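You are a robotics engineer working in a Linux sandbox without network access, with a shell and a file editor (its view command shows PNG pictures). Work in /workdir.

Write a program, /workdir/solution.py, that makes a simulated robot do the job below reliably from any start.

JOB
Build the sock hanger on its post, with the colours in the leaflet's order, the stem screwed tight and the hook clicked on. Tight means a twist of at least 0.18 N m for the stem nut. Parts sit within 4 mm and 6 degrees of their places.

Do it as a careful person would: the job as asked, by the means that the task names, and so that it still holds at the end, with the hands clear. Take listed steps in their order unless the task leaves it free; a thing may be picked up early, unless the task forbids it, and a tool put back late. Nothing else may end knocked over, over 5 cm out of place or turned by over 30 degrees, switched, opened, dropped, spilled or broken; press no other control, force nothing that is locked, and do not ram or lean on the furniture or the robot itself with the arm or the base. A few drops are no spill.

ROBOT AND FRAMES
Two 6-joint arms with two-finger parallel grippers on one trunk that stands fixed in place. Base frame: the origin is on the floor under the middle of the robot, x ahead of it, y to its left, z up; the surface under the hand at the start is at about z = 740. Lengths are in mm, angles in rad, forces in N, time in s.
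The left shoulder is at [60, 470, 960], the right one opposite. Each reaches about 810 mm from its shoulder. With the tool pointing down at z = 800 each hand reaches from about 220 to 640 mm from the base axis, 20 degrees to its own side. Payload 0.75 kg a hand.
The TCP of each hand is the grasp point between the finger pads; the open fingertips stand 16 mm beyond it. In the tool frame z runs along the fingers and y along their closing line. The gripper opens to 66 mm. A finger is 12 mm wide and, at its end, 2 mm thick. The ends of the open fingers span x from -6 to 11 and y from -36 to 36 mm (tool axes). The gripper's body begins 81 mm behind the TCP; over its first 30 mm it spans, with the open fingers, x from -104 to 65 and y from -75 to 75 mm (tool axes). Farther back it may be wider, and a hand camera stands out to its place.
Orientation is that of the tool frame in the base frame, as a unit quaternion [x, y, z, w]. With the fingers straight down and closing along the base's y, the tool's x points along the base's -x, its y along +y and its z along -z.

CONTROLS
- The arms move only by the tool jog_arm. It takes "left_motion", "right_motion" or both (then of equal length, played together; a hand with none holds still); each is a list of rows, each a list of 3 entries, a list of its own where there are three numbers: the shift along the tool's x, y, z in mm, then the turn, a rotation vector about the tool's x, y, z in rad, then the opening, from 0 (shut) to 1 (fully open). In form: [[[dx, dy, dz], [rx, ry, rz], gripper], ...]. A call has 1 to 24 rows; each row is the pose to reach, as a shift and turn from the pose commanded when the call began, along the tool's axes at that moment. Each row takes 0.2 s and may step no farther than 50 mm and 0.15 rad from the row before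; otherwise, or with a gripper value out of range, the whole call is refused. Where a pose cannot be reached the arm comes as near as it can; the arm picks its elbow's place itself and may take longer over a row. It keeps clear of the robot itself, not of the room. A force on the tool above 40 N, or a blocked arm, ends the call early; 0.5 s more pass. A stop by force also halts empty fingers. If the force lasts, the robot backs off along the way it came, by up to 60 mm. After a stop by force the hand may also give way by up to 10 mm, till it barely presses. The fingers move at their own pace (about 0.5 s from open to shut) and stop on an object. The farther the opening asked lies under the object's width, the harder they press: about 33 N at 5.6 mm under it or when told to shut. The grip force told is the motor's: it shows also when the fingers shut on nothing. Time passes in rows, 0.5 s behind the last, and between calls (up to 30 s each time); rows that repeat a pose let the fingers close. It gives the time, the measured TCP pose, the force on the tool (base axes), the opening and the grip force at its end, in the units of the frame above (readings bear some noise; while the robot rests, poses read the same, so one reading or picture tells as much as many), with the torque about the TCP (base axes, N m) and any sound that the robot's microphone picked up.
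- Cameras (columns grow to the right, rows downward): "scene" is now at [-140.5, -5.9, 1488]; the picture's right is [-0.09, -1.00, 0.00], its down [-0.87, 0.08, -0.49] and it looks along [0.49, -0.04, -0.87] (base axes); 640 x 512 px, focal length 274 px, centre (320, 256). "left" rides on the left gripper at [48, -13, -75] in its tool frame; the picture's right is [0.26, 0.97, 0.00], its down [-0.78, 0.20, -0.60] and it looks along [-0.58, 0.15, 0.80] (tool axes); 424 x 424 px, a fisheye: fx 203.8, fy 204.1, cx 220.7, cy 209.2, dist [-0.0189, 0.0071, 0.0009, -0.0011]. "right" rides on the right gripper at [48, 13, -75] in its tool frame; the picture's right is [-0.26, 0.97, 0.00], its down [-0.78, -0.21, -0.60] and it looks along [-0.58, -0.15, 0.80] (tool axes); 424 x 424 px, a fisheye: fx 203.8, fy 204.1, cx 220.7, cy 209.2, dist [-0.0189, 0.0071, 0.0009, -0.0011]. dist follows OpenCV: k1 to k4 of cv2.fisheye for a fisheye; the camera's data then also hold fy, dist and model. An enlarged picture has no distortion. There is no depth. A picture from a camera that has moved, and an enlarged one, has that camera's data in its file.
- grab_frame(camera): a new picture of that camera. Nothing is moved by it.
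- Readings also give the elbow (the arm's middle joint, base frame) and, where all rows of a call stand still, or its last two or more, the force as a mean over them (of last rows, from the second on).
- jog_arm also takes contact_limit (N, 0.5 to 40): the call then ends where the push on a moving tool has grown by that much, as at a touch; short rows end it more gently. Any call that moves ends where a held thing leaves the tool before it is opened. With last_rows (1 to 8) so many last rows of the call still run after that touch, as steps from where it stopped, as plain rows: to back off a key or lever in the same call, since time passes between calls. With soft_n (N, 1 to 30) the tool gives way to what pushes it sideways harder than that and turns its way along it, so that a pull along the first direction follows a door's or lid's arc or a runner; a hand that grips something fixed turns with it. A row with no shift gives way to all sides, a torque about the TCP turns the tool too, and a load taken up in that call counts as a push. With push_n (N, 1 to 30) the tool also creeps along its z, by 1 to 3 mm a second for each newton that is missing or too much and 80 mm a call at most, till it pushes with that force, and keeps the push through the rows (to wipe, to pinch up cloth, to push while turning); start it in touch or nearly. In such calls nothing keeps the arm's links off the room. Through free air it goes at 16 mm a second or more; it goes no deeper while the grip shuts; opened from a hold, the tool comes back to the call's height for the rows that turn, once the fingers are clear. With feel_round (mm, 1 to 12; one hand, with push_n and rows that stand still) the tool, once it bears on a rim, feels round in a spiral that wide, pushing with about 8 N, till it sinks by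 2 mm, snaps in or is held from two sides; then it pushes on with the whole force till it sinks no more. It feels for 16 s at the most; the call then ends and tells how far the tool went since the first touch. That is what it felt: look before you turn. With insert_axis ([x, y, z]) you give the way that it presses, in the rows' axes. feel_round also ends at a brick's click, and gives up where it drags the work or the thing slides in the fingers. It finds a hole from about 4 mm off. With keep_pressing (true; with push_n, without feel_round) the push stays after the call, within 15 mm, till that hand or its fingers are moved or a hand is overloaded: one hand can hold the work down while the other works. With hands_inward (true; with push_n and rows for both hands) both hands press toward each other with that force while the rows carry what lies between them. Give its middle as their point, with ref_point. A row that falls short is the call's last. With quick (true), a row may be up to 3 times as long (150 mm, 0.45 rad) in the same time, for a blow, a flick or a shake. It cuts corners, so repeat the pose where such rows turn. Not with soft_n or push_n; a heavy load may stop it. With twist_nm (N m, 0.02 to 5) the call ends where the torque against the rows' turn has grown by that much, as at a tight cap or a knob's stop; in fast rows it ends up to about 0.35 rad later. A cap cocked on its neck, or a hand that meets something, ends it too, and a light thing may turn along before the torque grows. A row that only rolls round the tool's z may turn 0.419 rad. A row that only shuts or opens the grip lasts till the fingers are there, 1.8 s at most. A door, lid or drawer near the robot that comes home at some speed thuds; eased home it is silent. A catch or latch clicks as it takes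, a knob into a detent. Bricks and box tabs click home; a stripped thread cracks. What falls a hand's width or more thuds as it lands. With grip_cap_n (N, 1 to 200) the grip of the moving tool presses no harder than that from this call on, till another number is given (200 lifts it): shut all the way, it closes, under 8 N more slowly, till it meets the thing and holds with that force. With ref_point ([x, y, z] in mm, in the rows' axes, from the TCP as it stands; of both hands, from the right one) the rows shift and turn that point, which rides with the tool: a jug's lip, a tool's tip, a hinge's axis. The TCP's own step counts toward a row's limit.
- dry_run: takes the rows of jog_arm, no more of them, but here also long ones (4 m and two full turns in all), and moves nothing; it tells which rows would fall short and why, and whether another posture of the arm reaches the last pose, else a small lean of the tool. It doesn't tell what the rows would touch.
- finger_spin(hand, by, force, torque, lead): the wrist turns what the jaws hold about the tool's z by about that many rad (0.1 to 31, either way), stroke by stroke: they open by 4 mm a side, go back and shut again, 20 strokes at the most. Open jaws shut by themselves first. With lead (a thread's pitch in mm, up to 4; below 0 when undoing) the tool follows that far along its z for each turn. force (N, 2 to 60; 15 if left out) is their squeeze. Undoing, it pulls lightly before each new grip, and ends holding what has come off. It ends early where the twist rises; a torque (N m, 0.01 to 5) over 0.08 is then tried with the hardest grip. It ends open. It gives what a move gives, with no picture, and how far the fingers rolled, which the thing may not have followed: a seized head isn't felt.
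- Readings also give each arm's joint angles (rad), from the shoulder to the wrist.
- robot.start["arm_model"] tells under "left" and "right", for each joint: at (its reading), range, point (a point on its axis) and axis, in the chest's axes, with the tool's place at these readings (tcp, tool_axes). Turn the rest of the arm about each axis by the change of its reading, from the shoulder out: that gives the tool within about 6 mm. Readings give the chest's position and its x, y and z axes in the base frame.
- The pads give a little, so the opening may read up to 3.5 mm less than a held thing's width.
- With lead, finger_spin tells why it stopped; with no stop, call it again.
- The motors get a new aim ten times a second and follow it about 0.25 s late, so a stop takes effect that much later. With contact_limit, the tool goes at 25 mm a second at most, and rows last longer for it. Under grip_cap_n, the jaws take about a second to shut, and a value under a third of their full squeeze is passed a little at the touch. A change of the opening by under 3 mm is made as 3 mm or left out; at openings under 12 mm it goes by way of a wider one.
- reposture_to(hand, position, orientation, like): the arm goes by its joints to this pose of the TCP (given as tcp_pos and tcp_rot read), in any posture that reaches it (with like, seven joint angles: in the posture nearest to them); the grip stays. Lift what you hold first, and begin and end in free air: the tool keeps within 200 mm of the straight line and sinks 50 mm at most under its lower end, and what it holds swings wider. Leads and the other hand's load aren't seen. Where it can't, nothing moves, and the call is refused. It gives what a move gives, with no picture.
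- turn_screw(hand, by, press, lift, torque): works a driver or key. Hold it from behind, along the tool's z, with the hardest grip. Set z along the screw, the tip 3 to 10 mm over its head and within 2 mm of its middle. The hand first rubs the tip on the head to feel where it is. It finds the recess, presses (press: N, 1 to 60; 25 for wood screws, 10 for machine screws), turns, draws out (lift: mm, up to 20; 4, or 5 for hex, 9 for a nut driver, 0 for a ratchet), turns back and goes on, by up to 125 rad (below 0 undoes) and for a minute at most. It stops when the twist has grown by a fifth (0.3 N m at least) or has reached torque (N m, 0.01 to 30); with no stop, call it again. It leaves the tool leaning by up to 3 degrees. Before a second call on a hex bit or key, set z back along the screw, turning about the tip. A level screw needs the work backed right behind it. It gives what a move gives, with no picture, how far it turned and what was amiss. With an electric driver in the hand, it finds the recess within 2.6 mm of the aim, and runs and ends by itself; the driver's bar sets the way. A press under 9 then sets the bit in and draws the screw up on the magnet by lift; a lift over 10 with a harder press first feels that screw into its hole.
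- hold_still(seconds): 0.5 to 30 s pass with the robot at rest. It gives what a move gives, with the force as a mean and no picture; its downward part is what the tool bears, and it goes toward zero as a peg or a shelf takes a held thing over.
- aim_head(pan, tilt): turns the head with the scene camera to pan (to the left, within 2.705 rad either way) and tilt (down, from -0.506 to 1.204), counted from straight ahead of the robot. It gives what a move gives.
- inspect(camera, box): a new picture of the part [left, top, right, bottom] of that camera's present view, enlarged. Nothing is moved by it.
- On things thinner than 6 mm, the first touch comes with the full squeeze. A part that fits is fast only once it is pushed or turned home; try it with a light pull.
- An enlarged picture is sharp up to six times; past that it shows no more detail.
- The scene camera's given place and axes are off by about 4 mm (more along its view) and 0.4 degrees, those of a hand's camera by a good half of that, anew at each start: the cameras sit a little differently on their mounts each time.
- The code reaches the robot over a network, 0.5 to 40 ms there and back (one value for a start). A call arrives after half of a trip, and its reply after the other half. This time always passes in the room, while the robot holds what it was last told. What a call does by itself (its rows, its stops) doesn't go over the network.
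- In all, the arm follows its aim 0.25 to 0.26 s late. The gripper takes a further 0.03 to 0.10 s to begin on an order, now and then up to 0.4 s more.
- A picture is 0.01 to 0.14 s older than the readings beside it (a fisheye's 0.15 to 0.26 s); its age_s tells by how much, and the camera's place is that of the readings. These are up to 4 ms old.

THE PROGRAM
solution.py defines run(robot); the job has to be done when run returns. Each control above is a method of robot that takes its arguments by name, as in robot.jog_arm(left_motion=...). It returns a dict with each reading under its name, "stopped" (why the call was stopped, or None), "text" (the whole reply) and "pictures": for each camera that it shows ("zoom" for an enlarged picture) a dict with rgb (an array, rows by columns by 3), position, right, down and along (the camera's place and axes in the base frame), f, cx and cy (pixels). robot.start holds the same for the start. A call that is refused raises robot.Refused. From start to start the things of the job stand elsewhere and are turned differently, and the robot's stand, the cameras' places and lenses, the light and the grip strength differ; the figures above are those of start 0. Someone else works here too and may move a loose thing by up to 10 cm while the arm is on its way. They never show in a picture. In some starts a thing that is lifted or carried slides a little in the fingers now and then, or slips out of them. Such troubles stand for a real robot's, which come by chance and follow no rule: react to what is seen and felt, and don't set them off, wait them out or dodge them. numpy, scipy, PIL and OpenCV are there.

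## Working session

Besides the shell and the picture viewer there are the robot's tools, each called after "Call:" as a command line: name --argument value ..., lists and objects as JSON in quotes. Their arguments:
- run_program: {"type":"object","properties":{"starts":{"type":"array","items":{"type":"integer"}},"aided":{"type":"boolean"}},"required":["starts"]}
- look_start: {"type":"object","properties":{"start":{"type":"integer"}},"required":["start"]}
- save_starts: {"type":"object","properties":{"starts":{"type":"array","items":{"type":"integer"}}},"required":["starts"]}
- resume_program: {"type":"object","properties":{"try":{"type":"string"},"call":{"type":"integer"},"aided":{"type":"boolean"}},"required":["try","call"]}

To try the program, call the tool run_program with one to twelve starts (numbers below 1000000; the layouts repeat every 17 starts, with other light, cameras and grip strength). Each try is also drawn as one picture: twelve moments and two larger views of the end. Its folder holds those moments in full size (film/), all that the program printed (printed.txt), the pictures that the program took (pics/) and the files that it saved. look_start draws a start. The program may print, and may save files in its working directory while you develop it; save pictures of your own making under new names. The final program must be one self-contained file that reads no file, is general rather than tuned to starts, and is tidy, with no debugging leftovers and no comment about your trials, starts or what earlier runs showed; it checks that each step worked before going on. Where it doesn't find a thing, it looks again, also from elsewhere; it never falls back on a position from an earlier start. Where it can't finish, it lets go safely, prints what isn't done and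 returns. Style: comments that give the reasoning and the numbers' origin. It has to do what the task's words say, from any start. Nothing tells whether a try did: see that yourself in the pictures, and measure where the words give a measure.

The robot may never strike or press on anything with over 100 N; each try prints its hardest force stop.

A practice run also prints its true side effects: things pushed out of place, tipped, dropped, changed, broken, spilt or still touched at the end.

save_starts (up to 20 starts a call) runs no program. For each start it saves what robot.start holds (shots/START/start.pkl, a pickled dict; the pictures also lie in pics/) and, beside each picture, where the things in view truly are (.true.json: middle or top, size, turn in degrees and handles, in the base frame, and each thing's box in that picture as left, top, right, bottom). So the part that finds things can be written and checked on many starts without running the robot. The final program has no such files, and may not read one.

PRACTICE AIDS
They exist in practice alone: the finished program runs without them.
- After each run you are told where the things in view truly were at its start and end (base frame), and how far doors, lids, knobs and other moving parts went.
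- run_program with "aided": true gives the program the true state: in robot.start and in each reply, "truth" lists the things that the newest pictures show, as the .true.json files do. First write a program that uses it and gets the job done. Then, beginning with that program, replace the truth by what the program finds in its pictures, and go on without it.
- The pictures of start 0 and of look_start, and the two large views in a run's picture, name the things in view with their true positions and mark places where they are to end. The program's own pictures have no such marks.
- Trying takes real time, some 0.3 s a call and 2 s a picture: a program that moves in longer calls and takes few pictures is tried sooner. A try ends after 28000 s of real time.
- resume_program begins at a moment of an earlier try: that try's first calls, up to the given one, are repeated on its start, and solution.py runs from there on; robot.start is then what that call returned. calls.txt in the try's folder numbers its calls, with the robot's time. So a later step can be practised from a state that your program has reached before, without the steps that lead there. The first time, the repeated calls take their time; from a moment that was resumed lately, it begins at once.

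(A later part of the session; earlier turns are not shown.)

```bash
cd /workdir; cat src/e_*.py src/f_*.py
```

```text
# ---------------------------------------------------------------------------
# The things in the room, and ways between them
# ---------------------------------------------------------------------------

class Thing:
    def __init__(self, name, shape, T=None, rests=(), grasps=None):
        self.name, self.shape, self.rests, self.grasps = name, shape, rests, grasps
        self.T = T                            # where it stands; None in a hand or while lost
        self.held = None                      # its pose in the tool frame, while a hand has it
        self.lay = self.plan = None           # where and with what plan it was last picked up
        self.mounted = False

    @property
    def racked(self):
        """Whether it is a piece of a rack, or a peg arm that stands in one."""
        return ((self.shape is RACK or self.shape in ARMS.values()) and self.T is not None
                and abs(self.T[2, 3] - RACK_LEVEL) < 7 and not self.mounted)


def clearance(P, pad, obstacles, most=30.0):
    """For each set of points in P, how far it stays from the obstacles beyond each point's pad."""
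    flat, pad = np.array(P.reshape(-1, 3).T, np.float32, order="C"), np.broadcast_to(pad, P.shape[:-1]).ravel()
    far, reach = np.full(len(pad), float(most)), most + pad.max(initial=0)
    for shape, T in obstacles:
        corners, back = apply(T, shape.corners), np.float32(inv(T))
        low, high = np.float32([corners.min(0) - reach, corners.max(0) + reach])[..., None]
        near = np.nonzero(((flat > low) & (flat < high)).all(0))[0]
        if len(near):
            far[near] = np.minimum(far[near], shape.distance(back[:3, :3] @ flat[:, near] + back[:3, 3:], reach) - pad[near])
    return far.reshape(P.shape[:-1]).min(-1)


def gripper_clearance(tools, width, obstacles):
    """The farther a point is from the TCP, the less surely it is placed: its pad is 4 % of that."""
    skin = gripper_shape(round(width)).skin
    return clearance(apply(tools, skin), 0.04 * np.linalg.norm(skin, axis=1), obstacles)


def hand_clearance(hand, tools, width, obstacles, load=None):
    """The clearance of gripper, forearm and a load (shape, pose in the tool frame) at these poses."""
    elbows = joint_frames(hand.side, inverse(hand.side, tools))[1]
    least = np.minimum(gripper_clearance(tools, width, obstacles),
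                       clearance(apply(elbows, np.outer(np.arange(0, FOREARM, 40), EZ)), 50, obstacles))
    if load is not None:
        least = np.minimum(least, clearance(apply(tools @ load[1], load[0].skin), 0, obstacles))
    return least


def arm_bodies(hand, T, width):
    """The hand's gripper and forearm as obstacles, with the tool at T."""
    return [(gripper_shape(round(width)), T), (FOREARM_SHAPE, joint_frames(hand.side, inverse(hand.side, T))[1])]


def raised(hand, T, height):
    """T lifted, and drawn in towards the shoulder as far as it takes to keep it in reach."""
    T = shift(z=height) @ T
    w = T[:3, 3] - WRIST_TO_TCP * T[:3, 2] - shoulder(hand.side)
    most = np.sqrt(max(598 ** 2 - w[2] ** 2, 0))
    return shift(*-polar(max(0.0, norm(w[:2]) - most) * min(1, height / 30), heading(w))) @ T


class World:
    def __init__(self, robot):
        self.link = Link(robot)
        self.hands = [Hand(self.link, "left"), Hand(self.link, "right")]
        self.head, self.head_fix = View(robot.start["pictures"]["scene"]), np.eye(4)
        self.things = [Thing("furniture", FURNITURE, np.eye(4))]
        self.hub = self.add("hub", HUB, rests=HUB_RESTS)
        self.arms = [self.add(f"{colour} peg arm", ARMS[colour], rests=RACK_RESTS, grasps=ARM_GRASPS)
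                     for colour in 2 * COLOURS]
        self.disc = self.add("disc", DISC, rests=DISC_RESTS, grasps=DISC_GRASPS)
        self.nut = self.add("stem nut", NUT, rests=NUT_RESTS, grasps=NUT_GRASPS)
        self.hook = self.add("hook", HOOK, rests=HOOK_RESTS, grasps=HOOK_GRASPS)

    def add(self, *description, **more):
        self.things.append(Thing(*description, **more))
        return self.things[-1]

    def move(self, thing, T):
        """Note a thing's new place. With an arm in a rack go that rack and its other arms."""
        old, racked, thing.T = thing.T, thing.racked, T
        if racked and thing.racked:
            d = gap(old, T) * [1, 1, 0, 0, 0, 1]
            for other in self.things:
                if other is not thing and other.racked and norm(gap(old, other.T)[:3]) < 150:
                    other.T = nudged(other.T, d, old[:3, 3])

    def look(self, points, margin):
        """An enlarged picture from the head that holds these points."""
        view = self.link.enlarge("scene", self.head.project(apply(inv(self.head_fix), points)), margin, 85)
        view.camera = self.head_fix @ view.camera
        return view

    def other(self, hand):
        return self.hands[hand is self.hands[0]]

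    def holder(self, thing):
        return next((hand for hand in self.hands if hand.load is thing), None)

    def standing(self, *but):
        return [(thing.shape, thing.T) for thing in self.things if thing.T is not None and thing not in but]

    def bodies(self, hand):
        """A hand with its load, as it is now."""
        load = [(hand.load.shape, hand.at @ hand.load.held)] if hand.load else []
        return arm_bodies(hand, hand.at, hand.width) + load

    def route(self, hand, target, margin=14.0):
        """Joint angles to target: up, across and down, as low as keeps the margin. None if blocked."""
        obstacles = self.standing() + self.bodies(self.other(hand))
        load = hand.load and (hand.load.shape, hand.load.held)
        width = max(hand.width, hand.opening)
        ends = np.array([hand.at, target])
        at_ends = np.minimum(hand_clearance(hand, ends, width, obstacles, load), margin) - 1.5

        def free(path):
            """Near either end it needs no more clearance than that end has."""
            fine = np.vstack([path, (path[1:] + path[:-1]) / 2])
            tools = hand.pose_at(fine)
            away = np.linalg.norm(tools[:, None, :3, 3] - ends[:, :3, 3], axis=2)
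            need = np.minimum((at_ends + 0.15 * np.maximum(away - 30, 0)).min(1), margin)
            return (hand_clearance(hand, tools, width, obstacles, load) >= need).all()

        def climb(T, q, slant):
            """The ever longer ways up from T, and whether something stood in the way of the next."""
            ways = [q[None]]
            for height in (30, 60, 90, 120, 160, 210):
                step = hand.joints_for(raised(hand, shift(*slant * min(height, 60)) @ T, height))
                if joint_room(step) < min(joint_room(q), 0) - 0.03 or np.abs(step - ways[-1][-1]).max() > 0.7:
                    break
                if not free(np.array([ways[-1][-1], step])):
                    return ways, True
                ways.append(np.vstack([ways[-1], step]))
            return ways, False

        rises = []
        for T, q in zip(ends, (hand.joints, hand.joints_for(target))):
            ways, blocked = climb(T, q, np.zeros(3))
            if blocked:
                ways = max([ways] + [climb(T, q, polar(0.5, a))[0] for a in np.arange(8) * 45 * DEG], key=len)
            rises.append(ways)
        for up, down in sorted(itertools.product(*rises), key=lambda pair: len(pair[0]) + len(pair[1])):
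            across = np.vstack([up[-1], hand.swing(up[-1], down[-1])])
            if free(across):
                return np.vstack([up[1:], across[1:], down[-2::-1]])
        return None

    def go(self, hand, target):
        """Move a hand through free air. The other hand, if it is empty, gets out of the way."""
        hand.fix, mate = np.eye(4), self.other(hand)
        ahead, load = np.array([target, target @ shift(z=55)]), hand.load and (hand.load.shape, hand.load.held)
        if mate.load is None and hand_clearance(hand, ahead, hand.opening, self.bodies(mate), load).min() < 25:
            self.park(mate)
        path = self.route(hand, target)
        for blocker in (mate, hand) if mate.load is None else (hand,):
            if path is None:
                self.park(blocker)
                path = self.route(hand, target)
        if path is None:
            raise Trouble(f"no free way for the {hand.name} hand")
        hand.follow(path)

    def park(self, hand):
        """Beside the work and above everything, where the hand hides nothing from the head."""
        hand.fix = np.eye(4)
        target = tool_at([330, -480 * hand.side, 1000], 0, 0)
        if norm(gap(hand.at, target)[:3]) > 20:
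            path = self.route(hand, target)
            path = self.route(hand, target, 3.0) if path is None else path
            if path is None:
                raise Trouble(f"the {hand.name} hand is hemmed in")
            hand.follow(path)


# ---------------------------------------------------------------------------
# Finding the things from the head, reading the leaflet, calibrating the arms
# ---------------------------------------------------------------------------

WORK_AREA = ((200, 860), (-640, 640))     # the part of the table that the hands can reach
FOUND = 0.5                               # true fits score 0.6 to 0.8, false ones under 0.45


def head_views(world):
    """Enlarged pictures from the head that cover the work area."""
    for hand in world.hands:
        world.park(hand)
    return [world.look(list(itertools.product((240, 800), (y - 240, y + 240), (TABLE, 830))), 0)
            for y in (-350, 0, 350)]


def overviews(world):
    """Sets of pictures of the table: from the head, then from each free hand over its own side."""
    yield head_views(world)
    for hand, (x, y) in itertools.product(world.hands, ((300, 420), (480, 420), (300, 200), (450, 230))):
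        spot = np.array([x + 70, -y * hand.side, TABLE])
        T = tool_at([x, spot[1], 1000], heading(spot - shoulder(hand.side)), 20 * DEG)
        if hand.load is None and hand.room(T) > 0.05:
            world.go(hand, T)
            yield [hand.look(spot + list(itertools.product((-130, 130), (-150, 150), [0])), 0)]
            world.park(hand)


def sightings(world, thing, views):
    """The poses at which these views show such a thing, the surest first.

    What is known hides it, but for the racks and their other colours: those may have gone with it.
    """
    hiders = [(other.shape, other.T) for other in world.things[1:] if other is not thing and other.T is not None
              and (other.shape is thing.shape or thing.shape not in ARMS.values() or not other.racked)]
    found = []
    for fit in search(thing.shape, thing.rests, views, hiders + [hand.gripper for hand in world.hands], WORK_AREA):
        if fit.score > FOUND and all(norm(gap(fit.T, T)[:3]) > 100 for T in found):
            found.append(fit.T)
    return found


def find(world, thing, *view_sets):
    """Look for a thing all over the table: in the views at hand, then in new ones from elsewhere."""
    for views in itertools.chain(view_sets, overviews(world)):
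        found = sightings(world, thing, views)
        if found:
            return world.move(thing, found[0])
    thing.T = None
    raise Trouble(f"the {thing.name} is not in sight")


def find_leaflet(world, hub):
    """The leaflet is the big white sheet behind the hub. Returns its pose and a close picture."""
    whole = View(world.link.robot.grab_frame(camera="scene")["pictures"]["scene"])
    sheet = np.array(list(itertools.product(np.arange(-30, 330, 24), np.arange(-240, 241, 24), [0])))
    on = (np.abs(sheet[:, 0] - 150) < 150) & (np.abs(sheet[:, 1]) < 212)
    feet = np.array(list(itertools.product(np.arange(170, 500, 8), np.arange(-300, 301, 8), [0])))
    feet = feet + [*hub[:2, 3], TABLE]
    white = sample(whole.likeness("white"), whole.project(feet[:, None] + apply(LEAFLET_LEAN, sheet)))
    T = shift(*feet[np.argmax(white[:, on].mean(1) - white[:, ~on].mean(1))]) @ LEAFLET_LEAN
    view = world.look(apply(T, LEAFLET.corners), 10)
    fit = refine(LEAFLET, T, spread([10, 10, 4], [1, 2, 6]), [view], sigmas=(16, 8, 4, 2, 1.2))
    if fit.score < FOUND:
        raise Trouble("the leaflet is not in sight")
    return fit.T, view


def read_leaflet(view, T):
    """The colours in the order of the steps, each with the heading of its two sockets.

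    Steps 2 to 5 each show their part in the panel's corner; the view from above shows the star,
    its top being the side away from the robot. The places are in mm on the sheet.
    """
    def colours(patches):
        tints = []
        for patch in patches:
            L = np.log(sample(view.rgb, view.project(apply(T, patch))[None])[0] + 6)
            chroma = L[:, ::2] - L[:, 1:2]
            tint = chroma - np.median(chroma, 0)          # against the paper round the print
            tints.append(unit(np.linalg.norm(tint, axis=1) @ tint))
        match = np.array(tints) @ unit([CHROMA[colour][1] for colour in COLOURS]).T
        order = max(itertools.permutations(range(4)), key=lambda order: match[range(4), order].sum())
        if match[range(4), order].min() < 0.6:
            raise Trouble("the leaflet's colours cannot be made out")
        return [COLOURS[k] for k in order]

    square = np.array(list(itertools.product(np.arange(-7, 7.1, 0.7), np.arange(-9, 9.1, 0.7), [0])))
    steps = colours([square + place for place in ((260, 9, 0), (260, -92, 0), (260, -193, 0), (173, 111, 0))])
    ray = np.array(list(itertools.product(np.r_[-33:-13, 14:34], np.arange(-4.5, 4.6, 0.5), [0])))
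    star = colours([apply(shift(44, -101) @ rot_z(k * 45 * DEG), ray) for k in range(4)])
    return [(colour, star.index(colour) * 45 * DEG) for colour in steps]


def fit_errors(hands, seen_from, hub):
    """The arms' errors and the hub's place that make all sightings of the hub agree."""
    def errors(x, hand):
        return x[3:].reshape(2, -1)[hands.index(hand)] * ERROR_SIZES

    def hub_at(x):
        return shift(*x[:2]) @ hub @ rot_z(x[2] * DEG)

    def misses(x):
        # A sighting is good to about 0.4 mm and 0.2 degrees.
        return np.concatenate([x[3:], x[:3] / 20] + [
            gap(hub_at(x), hand.true_camera(q, given, errors(x, hand)) @ seen) / np.repeat([0.4, 0.2 * DEG], 3)
            for hand, q, given, seen in seen_from])

    start = np.concatenate([np.zeros(3)] + [hand.errors / ERROR_SIZES for hand in hands])
    x = least_squares(misses, start, loss="soft_l1").x
    for hand in hands:
        hand.errors = errors(x, hand)
    return hub_at(x)


def seat_camera(hand):
    """Where the hand's camera sees its own fingertips tells how it sits on its mount."""
    tips = fingertip_shape(hand.width)
    view = hand.look(apply(hand.at, tips.corners), 8)
    view.hiders = []
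    fit = locate(tips, hand.at, spread(2.5, 0.1), [view], reach=8)
    note('tips', view=pack(view), T=fit.T); say('tips', hand.name, '%.2f' % fit.score, fmt(gap(np.eye(4), inv(hand.at) @ fit.T)))  # DEV
    if fit.score > FOUND:
        hand.seat[:3] = (hand.at - fit.T)[:3, 3] @ view.camera[:3, :3]


def calibrate(world, hub):
    """Each hand looks at the hub from several sides. Returns the hub's pose as both agree on it."""
    seen_from = []
    for hand in world.hands:
        towards, count = heading(hub[:3, 3] - shoulder(hand.side)), 0
        for turn, lean, back, up in ((0, 20, 90, 85), (45, 30, 60, 80), (-45, 30, 60, 80), (0, 35, 50, 75),
                                     (0, 5, 130, 70), (25, 15, 180, 95), (-20, 20, 110, 90), (0, 10, 170, 110)):
            way = towards + turn * DEG * hand.side
            T = tool_at(hub[:3, 3] - polar(back, way, -up), way, lean * DEG)
            if count == 5 or hand.room(T) < 0.05:
                continue
            if not hand.seat.any():
                seat_camera(hand)
            world.go(hand, T)
            view = hand.look(apply(hub, HUB.corners), 12 if count else 35)
            fit = locate(HUB, hub, spread(15, 5), [view], [], 15 if count else 45, 2 if count else 5)
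            note('cal', view=pack(view), T=fit.T); say('cal', hand.name, '%.2f' % fit.score, fmt(gap(hub, fit.T)))  # DEV
            if fit.score > FOUND:
                count += 1
                seen_from.append((hand, view.joints, view.given, inv(view.camera) @ fit.T))
                hub = fit_errors(world.hands, seen_from, hub)
        if count < 3:
            raise Trouble(f"the {hand.name} hand's camera does not find the hub")
        world.park(hand)
    return hub


def survey(world):
    """Find all things and calibrate the arms. Returns the leaflet's colours with their headings."""
    views = head_views(world)
    find(world, world.hub, views)
    world.add("post", POST, world.hub.T)
    T, close = find_leaflet(world, world.hub.T)
    world.add("leaflet", LEAFLET, T)
    colours = read_leaflet(close, T)
    for arm in world.arms:
        find(world, arm, views)
        if arm.racked:
            world.add("rack", RACK, arm.T @ rot_y(-DROOP))
    for thing in (world.disc, world.nut, world.hook):
        find(world, thing, views)
    board = world.add("board", BOARD, rests=BOARD_RESTS)
    board.T = next(iter(sightings(world, board, views)), None)
    # The head's camera sits a little off, and all that it saw is off alike.
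    hub = calibrate(world, world.hub.T)
    world.head_fix = shift(*(hub - world.hub.T)[:3, 3])
    for thing in world.things[1:]:
        if thing.T is not None:
            thing.T = hub if thing.shape in (HUB, POST) else world.head_fix @ thing.T
    return colours
```

```bash
cd /workdir; cat src/g_*.py
```

```text
# ---------------------------------------------------------------------------
# Choosing grasps
# ---------------------------------------------------------------------------

APPROACH = 55.0               # from here the hand looks at a thing, then goes straight to it
PICK_GAP, RELEASE_GAP = 14.0, 8.0     # by how much the fingers are wider than the thing


class Grasp:
    """The tool's pose in a thing's frame, the thing's width there, and what speaks against it."""

    def __init__(self, T, width, cost, mounts):
        self.T, self.width, self.cost = T, width, cost
        self.mounts = mounts                  # whether the thing may be pushed home by it


def pinches(shape, point, closing, approach, width, leans, spins=(0,), depths=(10,), cost=0.0, mounts=True):
    """Grasps across a point: leaning about the closing line, spun about z, the camera to either side.

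    depth is how far beyond the TCP the point lies between the fingers; their tips are at 16.
    """
    grasps = []
    for lean, spin, depth, flip in itertools.product(leans, spins, depths, (1, -1)):
        axes = np.c_[np.cross(closing, approach), closing, approach] * [flip, flip, 1]
        T = rot_z(spin * DEG) @ pose(axes, point) @ rot_y(flip * lean * DEG) @ shift(-3, 0, -depth)
        grasps.append(Grasp(T, width, cost + 0.05 * (depth - min(depths)), mounts))
    free = gripper_clearance(stack(grasps), width + RELEASE_GAP, [(shape, np.eye(4))]) > 0.5
    return [grasp for grasp, ok in zip(grasps, free) if ok]


def stack(grasps):
    return np.array([grasp.T for grasp in grasps])


def arm_grasps():
    """Over the tenon, where a push does not tip the bar; farther out or flat, only to pass it on."""
    bar, grasps = ARMS["blue"], []
    for x, cost in ((3, 0.0), (10, 0.3), (17, 0.7), (25, 1.2)):
        grasps += pinches(bar, (x, 0, 9), EY, -EZ, 12, range(-50, 56, 5), cost=cost)
    for x, cost in ((96, 0.0), (130, 0.3)):
        grasps += pinches(bar, (x, 0, 7), EY, -EZ, 12, range(-60, 61, 15), cost=cost, mounts=False)
    for x, way in itertools.product((40, 96), (EY, -EY)):
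        grasps += pinches(bar, (x, 0, 7), EZ, way, 14, range(-30, 31, 15), depths=(13,), cost=1, mounts=False)
    return grasps


# Nut and hook lie with their x or y upright. A grasp from their upper end can stand them up; by
# the others they are only laid down anew. Where a part is thin, the tool can also lean sideways.
STANDING_LEANS, OTHER_LEANS = range(35, 71, 5), range(80, 151, 10)


def nut_grasps():
    spins = np.arange(156, 205, 6)
    return (pinches(NUT, (0, 0, 33), EY, -EZ, 2 * NUT_RADIUS, STANDING_LEANS, spins, (7, 11))
            + pinches(NUT, (0, 0, 33), EY, -EZ, 2 * NUT_RADIUS, OTHER_LEANS, spins, (7, 11), mounts=False)
            + pinches(NUT, (0, 0, 8), EY, -EZ, 21.8, range(70, 151, 10), range(144, 217, 6), (12,), 0.7, False)
            + pinches(NUT, (0, 0, 61), EY, -EZ, 7.8, range(40, 131, 10), range(130, 231, 10), (12,), 1, False))


def hook_grasps():
    grasps = []
    for up in (1, -1):
        spins = 90 * up + np.arange(-12, 13, 6)
        grasps += pinches(HOOK, (0, 0, 12), EY, -EZ, 2 * CAP_RADIUS, STANDING_LEANS, spins, (11, 13))
        grasps += pinches(HOOK, (0, 0, 12), EY, -EZ, 2 * CAP_RADIUS, OTHER_LEANS, spins, (11, 13), mounts=False)
        for angle, (leans, depth) in itertools.product(np.arange(50, 281, 15) * DEG, (
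                ((-15, 0, 15), 13.5), ((-30, 30), 15), ((-55, -42, 42, 55), 16.5))):
            out = np.array([np.sin(angle), 0, -np.cos(angle)])
            grasps += pinches(HOOK, LOOP_MIDDLE * EZ + LOOP_RADIUS * out, out, up * EY, 2 * WIRE_RADIUS,
                              leans, depths=(depth,), cost=1.5, mounts=False)
    return grasps


ARM_GRASPS, NUT_GRASPS, HOOK_GRASPS = arm_grasps(), nut_grasps(), hook_grasps()
DISC_GRASPS = pinches(DISC, (0, 0, 13), EY, -EZ, 2 * DISC_BOSS, range(0, 51, 10), range(0, 360, 12))
SCREW_GRASPS = pinches(NUT, (0, 0, 36), EY, -EZ, 2 * NUT_RADIUS, range(20, 56, 5), depths=(9,))


def bearings(point, spins, leans, width=0):
    """Poses in which the fingers, this far apart, bear on a point with the lowest edge of their tips."""
    return [Grasp(tool_at(point, spin * DEG, lean * DEG) @ shift(-8, 0, -16), width, lean / 100, False)
            for spin in spins for lean in leans]


ARM_POKES = bearings([1, 0, BAR_TOP], range(0, 360, 15), range(0, 51, 10))
DISC_POKES = [poke for a in range(0, 360, 45) for poke in bearings(polar(10, a * DEG, DISC_TOP), [a + 180], (10, 30, 50))]
# The fingers pinch the hook's wire, the loop between them, and stand on the shoulder of its cap.
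SHOULDER_GRASPS = [grasp for a in (-15, 0, 15, 165, 180, 195)
                   for grasp in bearings(polar(3, a * DEG, CAP_TOP), [a], range(40, 66, 5), 2 * WIRE_RADIUS)]


def strain(hand, stages):
    """The cost of going through these stages (first axis) of tool poses; infinite if it can't."""
    q = hand.joints_for(stages)
    room = hand.room(stages).min(0)
    smooth = np.abs(np.diff(q, axis=0, prepend=q[:1])).max((0, -1)) < 0.9
    # A nearly straight elbow or wrist has to turn far for a small correction.
    cost = 4 * np.maximum(0.25 - room, 0) + np.maximum(0.6 - q[..., 4].min(0), 0)
    return np.where((room > 0.02) & smooth, cost, np.inf)


def crowding(hand, costs, stages, widths, obstacles):
    """Adds to the finite costs what nearness to obstacles at these stages costs."""
    least = np.where(np.isfinite(costs), 30.0, 0)
    for width, tools in itertools.product(np.unique(widths), stages):
        which = (least > 0.3) & (widths == width)
        if which.any():
            least[which] = np.minimum(least[which], hand_clearance(hand, tools[which], width, obstacles))
    return costs + np.where(least > 0.3, 0.2 * np.maximum(5 - least, 0) + 0.01 * (30 - least), np.inf)


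def pick_costs(hand, T, grasps, obstacles):
    """For each grasp, the cost of taking a thing at T and lifting it."""
    tools = T @ stack(grasps)
    stages = np.array([tools @ shift(z=-APPROACH), tools, shift(z=30) @ tools])
    costs = strain(hand, stages) + [grasp.cost for grasp in grasps]
    widths = np.array([grasp.width + PICK_GAP for grasp in grasps])
    # A fingertip may brush the table: the soft arm gives way by a few millimetres at 2 N.
    obstacles = [(shape, shift(z=-4 * (shape is FURNITURE)) @ at) for shape, at in obstacles]
    return crowding(hand, costs, stages[1::-1], widths, obstacles)


class Seat:
    """Where a part belongs. Each way is a list of the part's poses on its way in, up to its release."""

    def __init__(self, T, ways, handicaps, mouth, references):
        self.T, self.ways, self.handicaps = T, T @ np.array(ways), np.array(handicaps, float)
        self.mouth = mouth                    # how high the part stands when it rests on the rim
        self.references = references          # the things that show the cameras where the seat is

    def costs(self, hand, grasps, obstacles, slack=-0.3):
        """By way and grasp, the cost of mounting the part and drawing the hand back.

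        To save time, a way is left out unless it promises to come within slack of the grasp's best.
        """
        tools = np.swapaxes(self.ways, 0, 1)[:, :, None] @ stack(grasps)
        stages = np.concatenate([tools, tools[-1:] @ shift(z=-25)])
        hopes = self.handicaps[:, None] + [grasp.cost if grasp.mounts else np.inf for grasp in grasps]
        possible = np.isfinite(hopes) & (hand.room(tools[0]) > 0)
        hopes[~possible] = np.inf
        hopes[possible] += strain(hand, stages[:, possible])
        costs, each = np.full(hopes.shape, np.inf), np.arange(len(grasps))
        widths = np.array([grasp.width + RELEASE_GAP for grasp in grasps])
        for way in np.argsort(hopes, 0):
            hope = np.where(hopes[way, each] < costs.min(0) + slack, hopes[way, each], np.inf)
            costs[way, each] = crowding(hand, hope, stages[:, way, each][[-2, -1, 1]], widths, obstacles)
        return costs


HANDOVER_GAP = 16.0           # the least that the two grippers stay apart


def plan_handover(giver, gives, give_costs, taker, takes, take_costs, obstacles, edge):
    """The cheapest way from one hand's grasps to the other's: (cost, give, take, thing's pose, approach)."""
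    give_costs = give_costs + [10.0 * (grasp.mounts and len(gives) > 1) for grasp in gives]
    best = [np.argsort(costs)[:min(60, np.isfinite(costs).sum())] for costs in (give_costs, take_costs)]
    if not len(best[0]) or not len(best[1]):
        return None
    gives, takes = [gives[k] for k in best[0]], [takes[k] for k in best[1]]
    offered, taken = stack(gives), stack(takes)
    backs = np.array([np.eye(4)] + [shift(*APPROACH * unit([x, 0, -1])) for x in (0, 1, -1)])
    apart = np.array([gripper_clearance(taken[:, None] @ backs, takes[0].width + PICK_GAP, [(gripper_shape(24), T)])
                      for T in offered])
    # The taker comes straight on where it can, else aslant from the side away from the giver.
    back = 1 + np.argmax(apart[..., 1:] - [0, 4, 4], -1)
    apart = np.minimum(apart[..., 0], np.take_along_axis(apart, back[..., None], -1)[..., 0])
    pairs = np.add.outer(give_costs[best[0]], take_costs[best[1]])
    pairs += np.where(apart > HANDOVER_GAP, 0.05 * (30 - apart) + 0.3 * (back > 1), np.inf)
    # They meet above the hanger, well beyond the table's edge, with the thing as upright as may be.
    choices = list(itertools.product(edge + np.array([30, 85, 140]), (-80, 0, 80), range(0, 360, 15),
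                                     (0, 25, -25), (0, 45, -45, 90, -90)))
    x, y, yaw, pitch, roll = np.array(choices, float).T
    meetings = rot_z(yaw * DEG) @ rot_y(pitch * DEG) @ rot_x(roll * DEG)
    meetings[:, :3, 3] = np.c_[x, y, 0 * x + 985] - meetings[:, :3, :3] @ offered[:, :3, 3].mean(0) / 2
    ease = [np.array([strain(hand, meetings @ np.array([T, T @ shift(z=-APPROACH)])[:, None]) for T in tools])
            for hand, tools in ((giver, offered), (taker, taken))]
    total = pairs[..., None] + ease[0][:, None] + ease[1] + (np.abs(pitch) + np.abs(roll)) / 60 + 2 * (x < edge + 60)
    for k in np.argsort(total, None)[:60]:
        i, j, m = np.unravel_index(k, total.shape)
        if not np.isfinite(total[i, j, m]):
            break
        tools = meetings[m] @ offered[i], meetings[m] @ taken[j]
        if taker.room(tools[1] @ backs[back[i, j]]) > 0 and all(
                hand_clearance(hand, T[None], 30, obstacles + arm_bodies(mate, U, 24))[0] > HANDOVER_GAP - 2
                for hand, T, mate, U in ((giver, tools[0], taker, tools[1]), (taker, tools[1], giver, tools[0]))):
            return total[i, j, m], gives[i], takes[j], meetings[m], backs[back[i, j]]
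    return None


def cornered(corner, tilt, inset, z):
    """A peg arm's pose in its seat's frame, tipped both ways so that one corner of its tenon is lowest.

    corner gives the signs of its x and y. It lies inset from both walls, and z above the hub's top.
    """
    x, y = corner
    place = shift(x * (SOCKET_HALF - inset), y * (SOCKET_HALF - inset), z)
    return place @ rot_y(x * tilt) @ rot_x(-y * tilt) @ shift(-x * BAR_HALF, -y * BAR_HALF, TENON)


def arm_seat(world, angle):
    """The tenon has 0.5 mm of play and no chamfer, and the arm is placed to about 1 mm.

    So it goes in corner first: that corner dips into the socket 4 mm clear of the walls (1.8 mm
    deep at 12 degrees), is drawn into the socket's corner, and is set upright against both walls.
    Fingers that would meet the hub's boss let go with the tenon half in.
    """
    ways, handicaps = [], []
    for corner, tilt, proud in itertools.product(itertools.product((-1, 1), repeat=2), (12, 8), (0, 10)):
        inset = tilt / 4 + 1
        ways.append([cornered(corner, share * tilt * DEG, *place) for share, place in (
            (1, (inset, 14)), (1, (inset, 3)), (1, (inset, -8)), (1, (-4, -8)), (0, (-4, -7)), (0, (-1, -12)))]
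            + [shift(z=proud)])
        handicaps.append(0.1 * proud + 0.2 * (12 - tilt) + 0.1 * corner[0])
    return Seat(world.hub.T @ rot_z(angle) @ shift(SOCKET_RADIUS), ways, handicaps, TENON, [world.hub])


def peg_seat(world, level, top, proud, references):
    """A seat on a round peg that reaches from level to top above the hub; the part may be turned any way.

    It slides on by itself until it stands proud by so much.
    """
    mouth = top - level
    ways = [[rot_z(spin) @ shift(z=z) for z in (mouth + 12, mouth + 3, mouth - 9, proud)] for spin in ALL_ROUND]
    return Seat(world.hub.T @ shift(z=level), ways, 0 * ALL_ROUND, mouth, references)
```

```bash
cd /workdir; cat src/h_*.py
```

```text
# ---------------------------------------------------------------------------
# Picking up, passing from hand to hand, letting go
# ---------------------------------------------------------------------------

class Plan:
    """Which hand picks a thing up by which grasp, and how it then passes it on or where it lays it."""

    def __init__(self, cost, hand, grasp, handover=None, spot=None):
        self.cost, self.hand, self.grasp, self.handover, self.spot = cost, hand, grasp, handover, spot


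def plan_for(world, thing, seat, coming=()):
    """The cheapest plan that brings a thing into a hand that can mount it; None if there is none.

    coming are obstacles that are not there yet. Only a peg arm is long enough to change hands.
    """
    obstacles, grasps, plans = world.standing(thing) + list(coming), thing.grasps, []
    picks = {hand: pick_costs(hand, thing.T, grasps, obstacles) for hand in world.hands}
    mounts = {hand: seat.costs(hand, grasps, obstacles).min(0) for hand in world.hands}
    for hand in world.hands:
        costs = picks[hand] + mounts[hand]
        if np.isfinite(costs).any():
            plans.append(Plan(costs.min(), hand, grasps[costs.argmin()]))
    for hand in world.hands if not plans and thing in world.arms else ():
        mate = world.other(hand)
        found = plan_handover(hand, grasps, picks[hand], mate, grasps, mounts[mate], obstacles, world.hub.T[0, 3] - TABLE_FRONT)
        if found:
            plans.append(Plan(found[0] + 2, hand, found[1], found[2:]))
    return min(plans, key=lambda plan: plan.cost, default=None)


def free_spots(world, obstacles):
    """Places on the table with room for a part, clear of the star and the table's edges, and that room."""
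    grid = np.array(list(itertools.product(np.arange(90 - TABLE_FRONT, 200, 25),
                                           np.arange(90 - TABLE_SIDE, TABLE_SIDE - 89, 25), [0])))
    spots = grid[np.linalg.norm(grid, axis=1) > STAR_RADIUS + 75] + [*world.hub.T[:2, 3], TABLE + 12]
    room = clearance(spots[:, None], 0, obstacles[1:], 130)
    return spots[room > 70], room[room > 70]


def laid_flat(thing, T):
    """T moved so that the thing's middle is at x = y = 0, and it hangs a millimetre above the table."""
    centre = apply(T, middle(thing.shape))
    return shift(-centre[0], -centre[1], TABLE + 1 - apply(T, thing.shape.corners)[:, 2].min()) @ T


def plan_relay(world, thing, seat, coming=()):
    """The plan to lay a thing on a free spot from where the same hand can later take it to its seat.

    Failing that, a spot where it is at least easy to pick up again will do.
    """
    now, plans = world.standing(thing), []
    later, centre = now + list(coming), apply(thing.T, middle(thing.shape))
    flat, (spots, room) = laid_flat(thing, thing.T), free_spots(world, later)
    for hand in world.hands:
        picks = pick_costs(hand, thing.T, thing.grasps, now)
        best = np.argsort(picks)[:min(60, np.isfinite(picks).sum())]
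        if not len(best):
            continue
        mounts = seat.costs(hand, thing.grasps, later).min(0)
        able = np.isfinite(mounts)
        # A lying part is best taken from its upper end, so that end should point at the shoulder.
        out = spots - shoulder(hand.side)
        offs = np.array([0] if thing.shape is DISC else [0, 30, -30, 60, -60, 90, -90]) * DEG
        turns = heading(out)[:, None] + offs - heading(centre - shoulder(hand.side) if thing.shape is DISC
                                                       else -thing.T[:3, 2])
        effort = (np.linalg.norm(spots - centre, axis=1) / 600 + (130 - room) / 40)[:, None]
        effort = effort + np.abs(offs) / 2 + np.abs(wrap(turns)) / 4
        tried = 0
        for i, j in zip(*np.unravel_index(np.argsort(effort, None), effort.shape)):
            T = shift(*spots[i, :2]) @ rot_z(turns[i, j]) @ flat
            lays = picks[best] + pick_costs(hand, T, [thing.grasps[k] for k in best], now)
            if np.isfinite(lays).any():
                again = pick_costs(hand, T, thing.grasps, later)
                cost = lays.min() + effort[i, j] + 2 * min((again + mounts)[able].min(initial=np.inf), again.min() + 5)
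                plans.append(Plan(cost, hand, thing.grasps[best[lays.argmin()]], spot=T))
                tried += 1
                if tried >= 12 and min(plan.cost for plan in plans) < 10 or tried == 60:
                    break
    return min(plans, key=lambda plan: plan.cost, default=None)


def middle(shape):
    return (shape.corners.min(0) + shape.corners.max(0)) / 2


def sight(world, hand, thing, T, front, mm, deg):
    """Go to the pose front and find a thing that is thought to be at T. Returns its pose or None.

    It may be off by mm along the base's axes and by deg about its own. One picture tells the
    distance badly, so the hand also looks from beside, on its way there.
    """
    mate, marks = world.other(hand), apply(T, thing.shape.corners)
    asides = front @ np.array([shift(*d) for d in itertools.product((0, -25, -50), (55, -55), (-10, -45))])
    costs = strain(hand, asides[None]) + np.linalg.norm(asides[:, :3, 3] - hand.at[:3, 3], axis=1) / 300
    costs += [3 * gripper_shape(round(hand.opening)).blocks(hand.eye[:3, 3], apply(inv(aside), marks), 2).mean()
              for aside in asides]
    costs[hand_clearance(hand, asides, hand.opening, world.standing() + world.bodies(mate)) < 15] = np.inf
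    views = []
    for tool in [asides[costs.argmin()], front] if np.isfinite(costs).any() else [front]:
        world.go(hand, tool)
        views.insert(0, hand.look(marks, 20))
    cov = spread(mm, 0) + spread(0, deg, T @ shift(*middle(thing.shape)), T[:3, 3])
    fit = locate(thing.shape, T, cov, views, world.standing(thing)[1:] + [mate.gripper], 2.5 * np.max(mm))
    for view in views: note('sight', view=pack(view), T=fit.T, guess=T, name=thing.name)  # DEV
    say('sight', thing.name, len(views), '%.2f' % fit.score, fmt(gap(T, fit.T)))  # DEV
    return fit.T if fit.score > FOUND else None


def close_on(hand, thing, T, grasp):
    """Go straight to the grasp of a thing at T, and shut the fingers on it."""
    target = T @ grasp.T
    hand.follow(hand.line(target, 12))
    hand.settle(target, 1.0, 2)
    # The fingers draw the thing into their middle plane and square to their faces.
    slip = gap(inv(grasp.T), inv(hand.at) @ T)
    pinch = nudged(inv(grasp.T), slip * [1, 0, 1, 0, 0, 0])
    hand.grip(0)
    say('close', hand.name, 'width %.1f' % hand.width, fmt(slip))  # DEV
    if not hand.shut_on(grasp.width):
        hand.grip(grasp.width + PICK_GAP)
        hand.follow(hand.line(hand.at @ shift(z=-APPROACH), 12))
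        return None
    return pinch


def pick(world, thing, planner):
    """Pick a thing up by the planner's plan, made anew if the thing is not where it was."""
    for _ in range(6):
        if thing.T is None:
            find(world, thing)
        plan, planned = planner(), thing.T
        if plan is None:
            raise Trouble(f"no hand can get at the {thing.name}")
        hand, grasp = plan.hand, plan.grasp
        say('plan', thing.name, hand.name, gname(grasp), '%.1f' % plan.cost, gname(plan.handover[0]) if plan.handover else '')  # DEV
        hand.opening = grasp.width + PICK_GAP
        # What lies on the table may lie partly on the board, and so aslant. A round part's spin is no matter.
        turns = [1, 1, 4] if thing.racked else [5, 5, 0.01 if thing.shape in (DISC, NUT) else 5]
        T = sight(world, hand, thing, planned, planned @ grasp.T @ shift(z=-APPROACH), [6, 6, 3], turns)
        if T is None:
            find(world, thing)
            continue
        world.move(thing, T)
        moved = gap(planned @ grasp.T, T @ grasp.T)
        if (norm(moved[:3]) > 15 or norm(moved[3:]) > 12 * DEG
                or np.isinf(pick_costs(hand, T, [grasp], world.standing(thing))[0])):
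            continue
        hand.follow(hand.line(T @ grasp.T @ shift(z=-25), 15))
        thing.held = close_on(hand, thing, T, grasp)
        if thing.held is not None:
            hand.load, hand.grasp, thing.T, thing.lay, thing.plan = thing, grasp, None, T, plan
            return hand.follow(hand.line(shift(z=32) @ hand.at, 8))
    raise Trouble(f"the {thing.name} could not be picked up")


def let_go(hand):
    """Open the fingers a little and draw them back along themselves, as far as the arm allows."""
    hand.grip(min(hand.width + 1.5 + RELEASE_GAP, FULL_OPENING))
    hand.load = None
    path = hand.line(hand.at @ shift(z=-APPROACH), 12)
    hand.follow(path[:max(2, int(np.cumprod(joint_room(path) > -0.1).sum()))])


def hand_over(world, giver, take, meeting, back):
    """The giver holds its load at the meeting place; the other hand looks at it there and takes it."""
    taker, thing = world.other(giver), giver.load
    world.go(giver, meeting @ giver.grasp.T)
    for _ in range(3):
        T = giver.at @ thing.held
        taker.opening = take.width + PICK_GAP
        T = sight(world, taker, thing, T, T @ take.T @ back, 4, 2.5)
        if T is None:
            continue
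        taker.follow(taker.line(T @ take.T @ nudged(np.eye(4), 0.5 * gap(np.eye(4), back)), 15))
        held = close_on(taker, thing, T, take)
        if held is not None:
            taker.load, taker.grasp, thing.held = thing, take, held
            return let_go(giver)
    raise Trouble(f"the {thing.name} could not be passed from hand to hand")


def lay_down(world, hand, T):
    """Set the load down at T, which is a millimetre above the table."""
    thing = hand.load
    target = T @ inv(thing.held)
    world.go(hand, shift(z=30) @ target)
    hand.follow(hand.line(shift(z=-1.5) @ target, 6))
    thing.T = shift(z=-1) @ T
    let_go(hand)


def set_aside(world, hand):
    """Lay the load, the way up that it lay before, on the nearest free spot that the hand can reach."""
    thing, obstacles = hand.load, world.standing()
    spots, grasp = free_spots(world, obstacles)[0], Grasp(inv(thing.held), hand.grasp.width, 0, False)
    for spot in spots[np.argsort(np.linalg.norm(spots - hand.at[:3, 3], axis=1))]:
        poses = shift(*spot[:2]) @ rot_z(ALL_ROUND[::2]) @ laid_flat(thing, thing.lay)
        costs = [pick_costs(hand, T, [grasp], obstacles)[0] for T in poses]
        if min(costs) < 2:
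            return lay_down(world, hand, poses[np.argmin(costs)])
    raise Trouble(f"there is no place to set the {thing.name} down")


def fetch(world, thing, seat):
    """Bring a thing into a hand that can mount it, laying it down anew on the way if need be."""
    for _ in range(4):
        if world.holder(thing) is None:
            pick(world, thing, lambda: plan_for(world, thing, seat) or plan_relay(world, thing, seat))
        plan = thing.plan
        if plan.handover and plan.hand.load is thing:
            hand_over(world, plan.hand, *plan.handover)
        if plan.spot is None:
            return world.holder(thing)
        lay_down(world, plan.hand, plan.spot)
    raise Trouble(f"the {thing.name} cannot be taken so that it can be mounted")


def clear_away(world, thing, seat):
    """Move a loose part that would be hard to get at under or beside the finished star."""
    star = [(ARMS["blue"], arm_seat(world, k * 45 * DEG).T) for k in range(8)]
    if world.holder(thing):
        set_aside(world, world.holder(thing))
    if thing.T is None:
        find(world, thing)
    away = norm((apply(thing.T, middle(thing.shape)) - seat.T[:3, 3])[:2])
    if away < STAR_RADIUS + 130:
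        later = plan_for(world, thing, seat, star) if away > STAR_RADIUS + 40 else None
        if (later is None or later.cost > 1.5) and plan_relay(world, thing, seat, star):
            pick(world, thing, lambda: plan_relay(world, thing, seat, star))
            lay_down(world, thing.plan.hand, thing.plan.spot)


# ---------------------------------------------------------------------------
# Measuring a held part against its seat, with the idle hand as a second eye
# ---------------------------------------------------------------------------

def watch(world, hand, thing, parts, tools):
    """Bring the idle hand to where it sees a thing from the side, as it and the tool take these poses."""
    idle = world.other(hand)
    marks = apply(parts[0], thing.shape.skin[np.linalg.norm(thing.shape.skin, axis=1) < 26])
    spot = marks.mean(0)
    # The spot lies straight ahead of the camera, so the idle hand's own fingers do not hide it.
    choices = np.array(list(itertools.product(range(0, 360, 15), (15, 25, 35, 45), (200, 240, 290), (0, 90, -90))))
    around, above, far, roll = choices.T
    poses = shift(*spot) @ rot_z(around * DEG) @ rot_y((90 + above) * DEG) @ rot_z(roll * DEG)
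    poses[:, :3, 3] -= poses[:, :3, 2] * far[:, None] + poses[:, :3, :3] @ idle.eye[:3, 3]
    costs = strain(idle, poses[None]) + np.abs(idle.joints_for(poses) - idle.joints).max(1) / 4
    costs += np.abs(poses[:, :3, 2] @ unit(spot - apply(tools[0], hand.eye[:3, 3]))) + far / 200 + above / 60
    if thing.shape in ARMS.values():          # a bar shows its pitch from the side only
        costs += 1.5 * np.abs(poses[:, :3, 2] @ parts[0][:3, 0])
    working = [body for T in tools for body in arm_bodies(hand, T, hand.width)]
    obstacles = world.standing() + working + [(thing.shape, T) for T in parts]
    best = np.argsort(costs)[:min(150, np.isfinite(costs).sum())]
    best = best[hand_clearance(idle, poses[best], idle.width, obstacles) > 22]
    for k in best:
        eye = apply(poses[k], idle.eye[:3, 3])
        costs[k] += 4 * np.any([shape.blocks(apply(inv(T), eye), apply(inv(T), marks))
                                for shape, T in world.standing(thing)[1:] + working[:1]], 0).mean()
    idle.fix = np.eye(4)
    for _ in range(2):
        for k in best[np.argsort(costs[best])[:5]]:
            path = world.route(idle, poses[k])
            if path is not None:
                say('watch', choices[k], '%.1f' % costs[k])  # DEV
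                return idle.follow(path)
        world.park(idle)
    raise Trouble(f"no place from which to watch the {thing.name}")


def measure(world, hand, thing, seat):
    """Find from both hands' cameras where they and a part truly are, as counted from its seat.

    A part in the fingers can slide along them and tip about their closing line; one that was let
    go in its seat may stand too high. Returns whether the cameras found part and seat.
    """
    idle, held, centre, base = world.other(hand), thing is hand.load, seat.T[:3, 3], seat.references[0]
    world.link.call("hold_still", seconds=0.5)            # the pictures are up to 0.26 s old
    part = hand.at @ thing.held if held else thing.T
    skin, top = thing.shape.skin, base.shape.skin[base.shape.skin[:, 2] > -1]
    points = np.vstack([apply(part, skin[np.linalg.norm(skin, axis=1) < 45]), apply(base.T, top)])
    views = [hand.look(points, 6), idle.look(points, 6)]
    others = world.standing(thing, *seat.references)[1:]
    own, mate = hand.gripper, idle.gripper
    covs = [spread(3, 1.2), spread(3, 1.2), spread([2, 0.7, 2], [0.7, 3, 0.7], hand.at @ shift(z=10), centre)
            if held else spread([0.7, 0.7, 4], [1, 2, 2], part, centre)]
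    start = np.zeros((3, 6))
    for k, view in enumerate(views):
        hiders = world.standing(thing, base)[1:] + [own, mate, (thing.shape, part)]
        seen = locate(base.shape, base.T, covs[k], [view], hiders, 8, 2)
        start[k] = -gap(shift(*centre), seen.T @ inv(base.T) @ shift(*centre)) * (seen.score > 0.35)
    x, shares, counts = adjust(
        [(thing.shape, part, [int(held), 0, 1])] + [(ref.shape, ref.T, [0, 0, 0]) for ref in seat.references],
        [(*own, [1, 0, 0]), (*mate, [0, 1, 0])] + [(*body, [0, 0, 0]) for body in others],
        list(zip(views, ([1, 0, 0], [0, 1, 0]))), covs, centre, start, (16, 8, 4, 2, 1.2))
    for k, view in enumerate(views):  # DEV
        note('measure', view=pack(view), x=x, held=held, part=part, centre=centre, name=thing.name, k=k, own=own[1], mate=mate[1], widths=(hand.width, idle.width), things=[(t.name, t.T) for t in world.things if t is not thing], refs=[r.name for r in seat.references])  # DEV
    say('measure', shares.ravel(), counts.ravel().astype(int), 'tool', fmt(x[0]), 'part', fmt(x[2]))  # DEV
    if min(shares[0].max(), shares[1:].max()) < FOUND:
        return False
    if held:
        thing.held = inv(hand.at) @ nudged(part, x[2], centre)
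    else:
        thing.T = nudged(part, x[2], centre)
    for eye, nudge in ((hand, x[0]), (idle, x[1])):
        eye.fix = nudged(eye.fix, nudge, centre)
    return True
```

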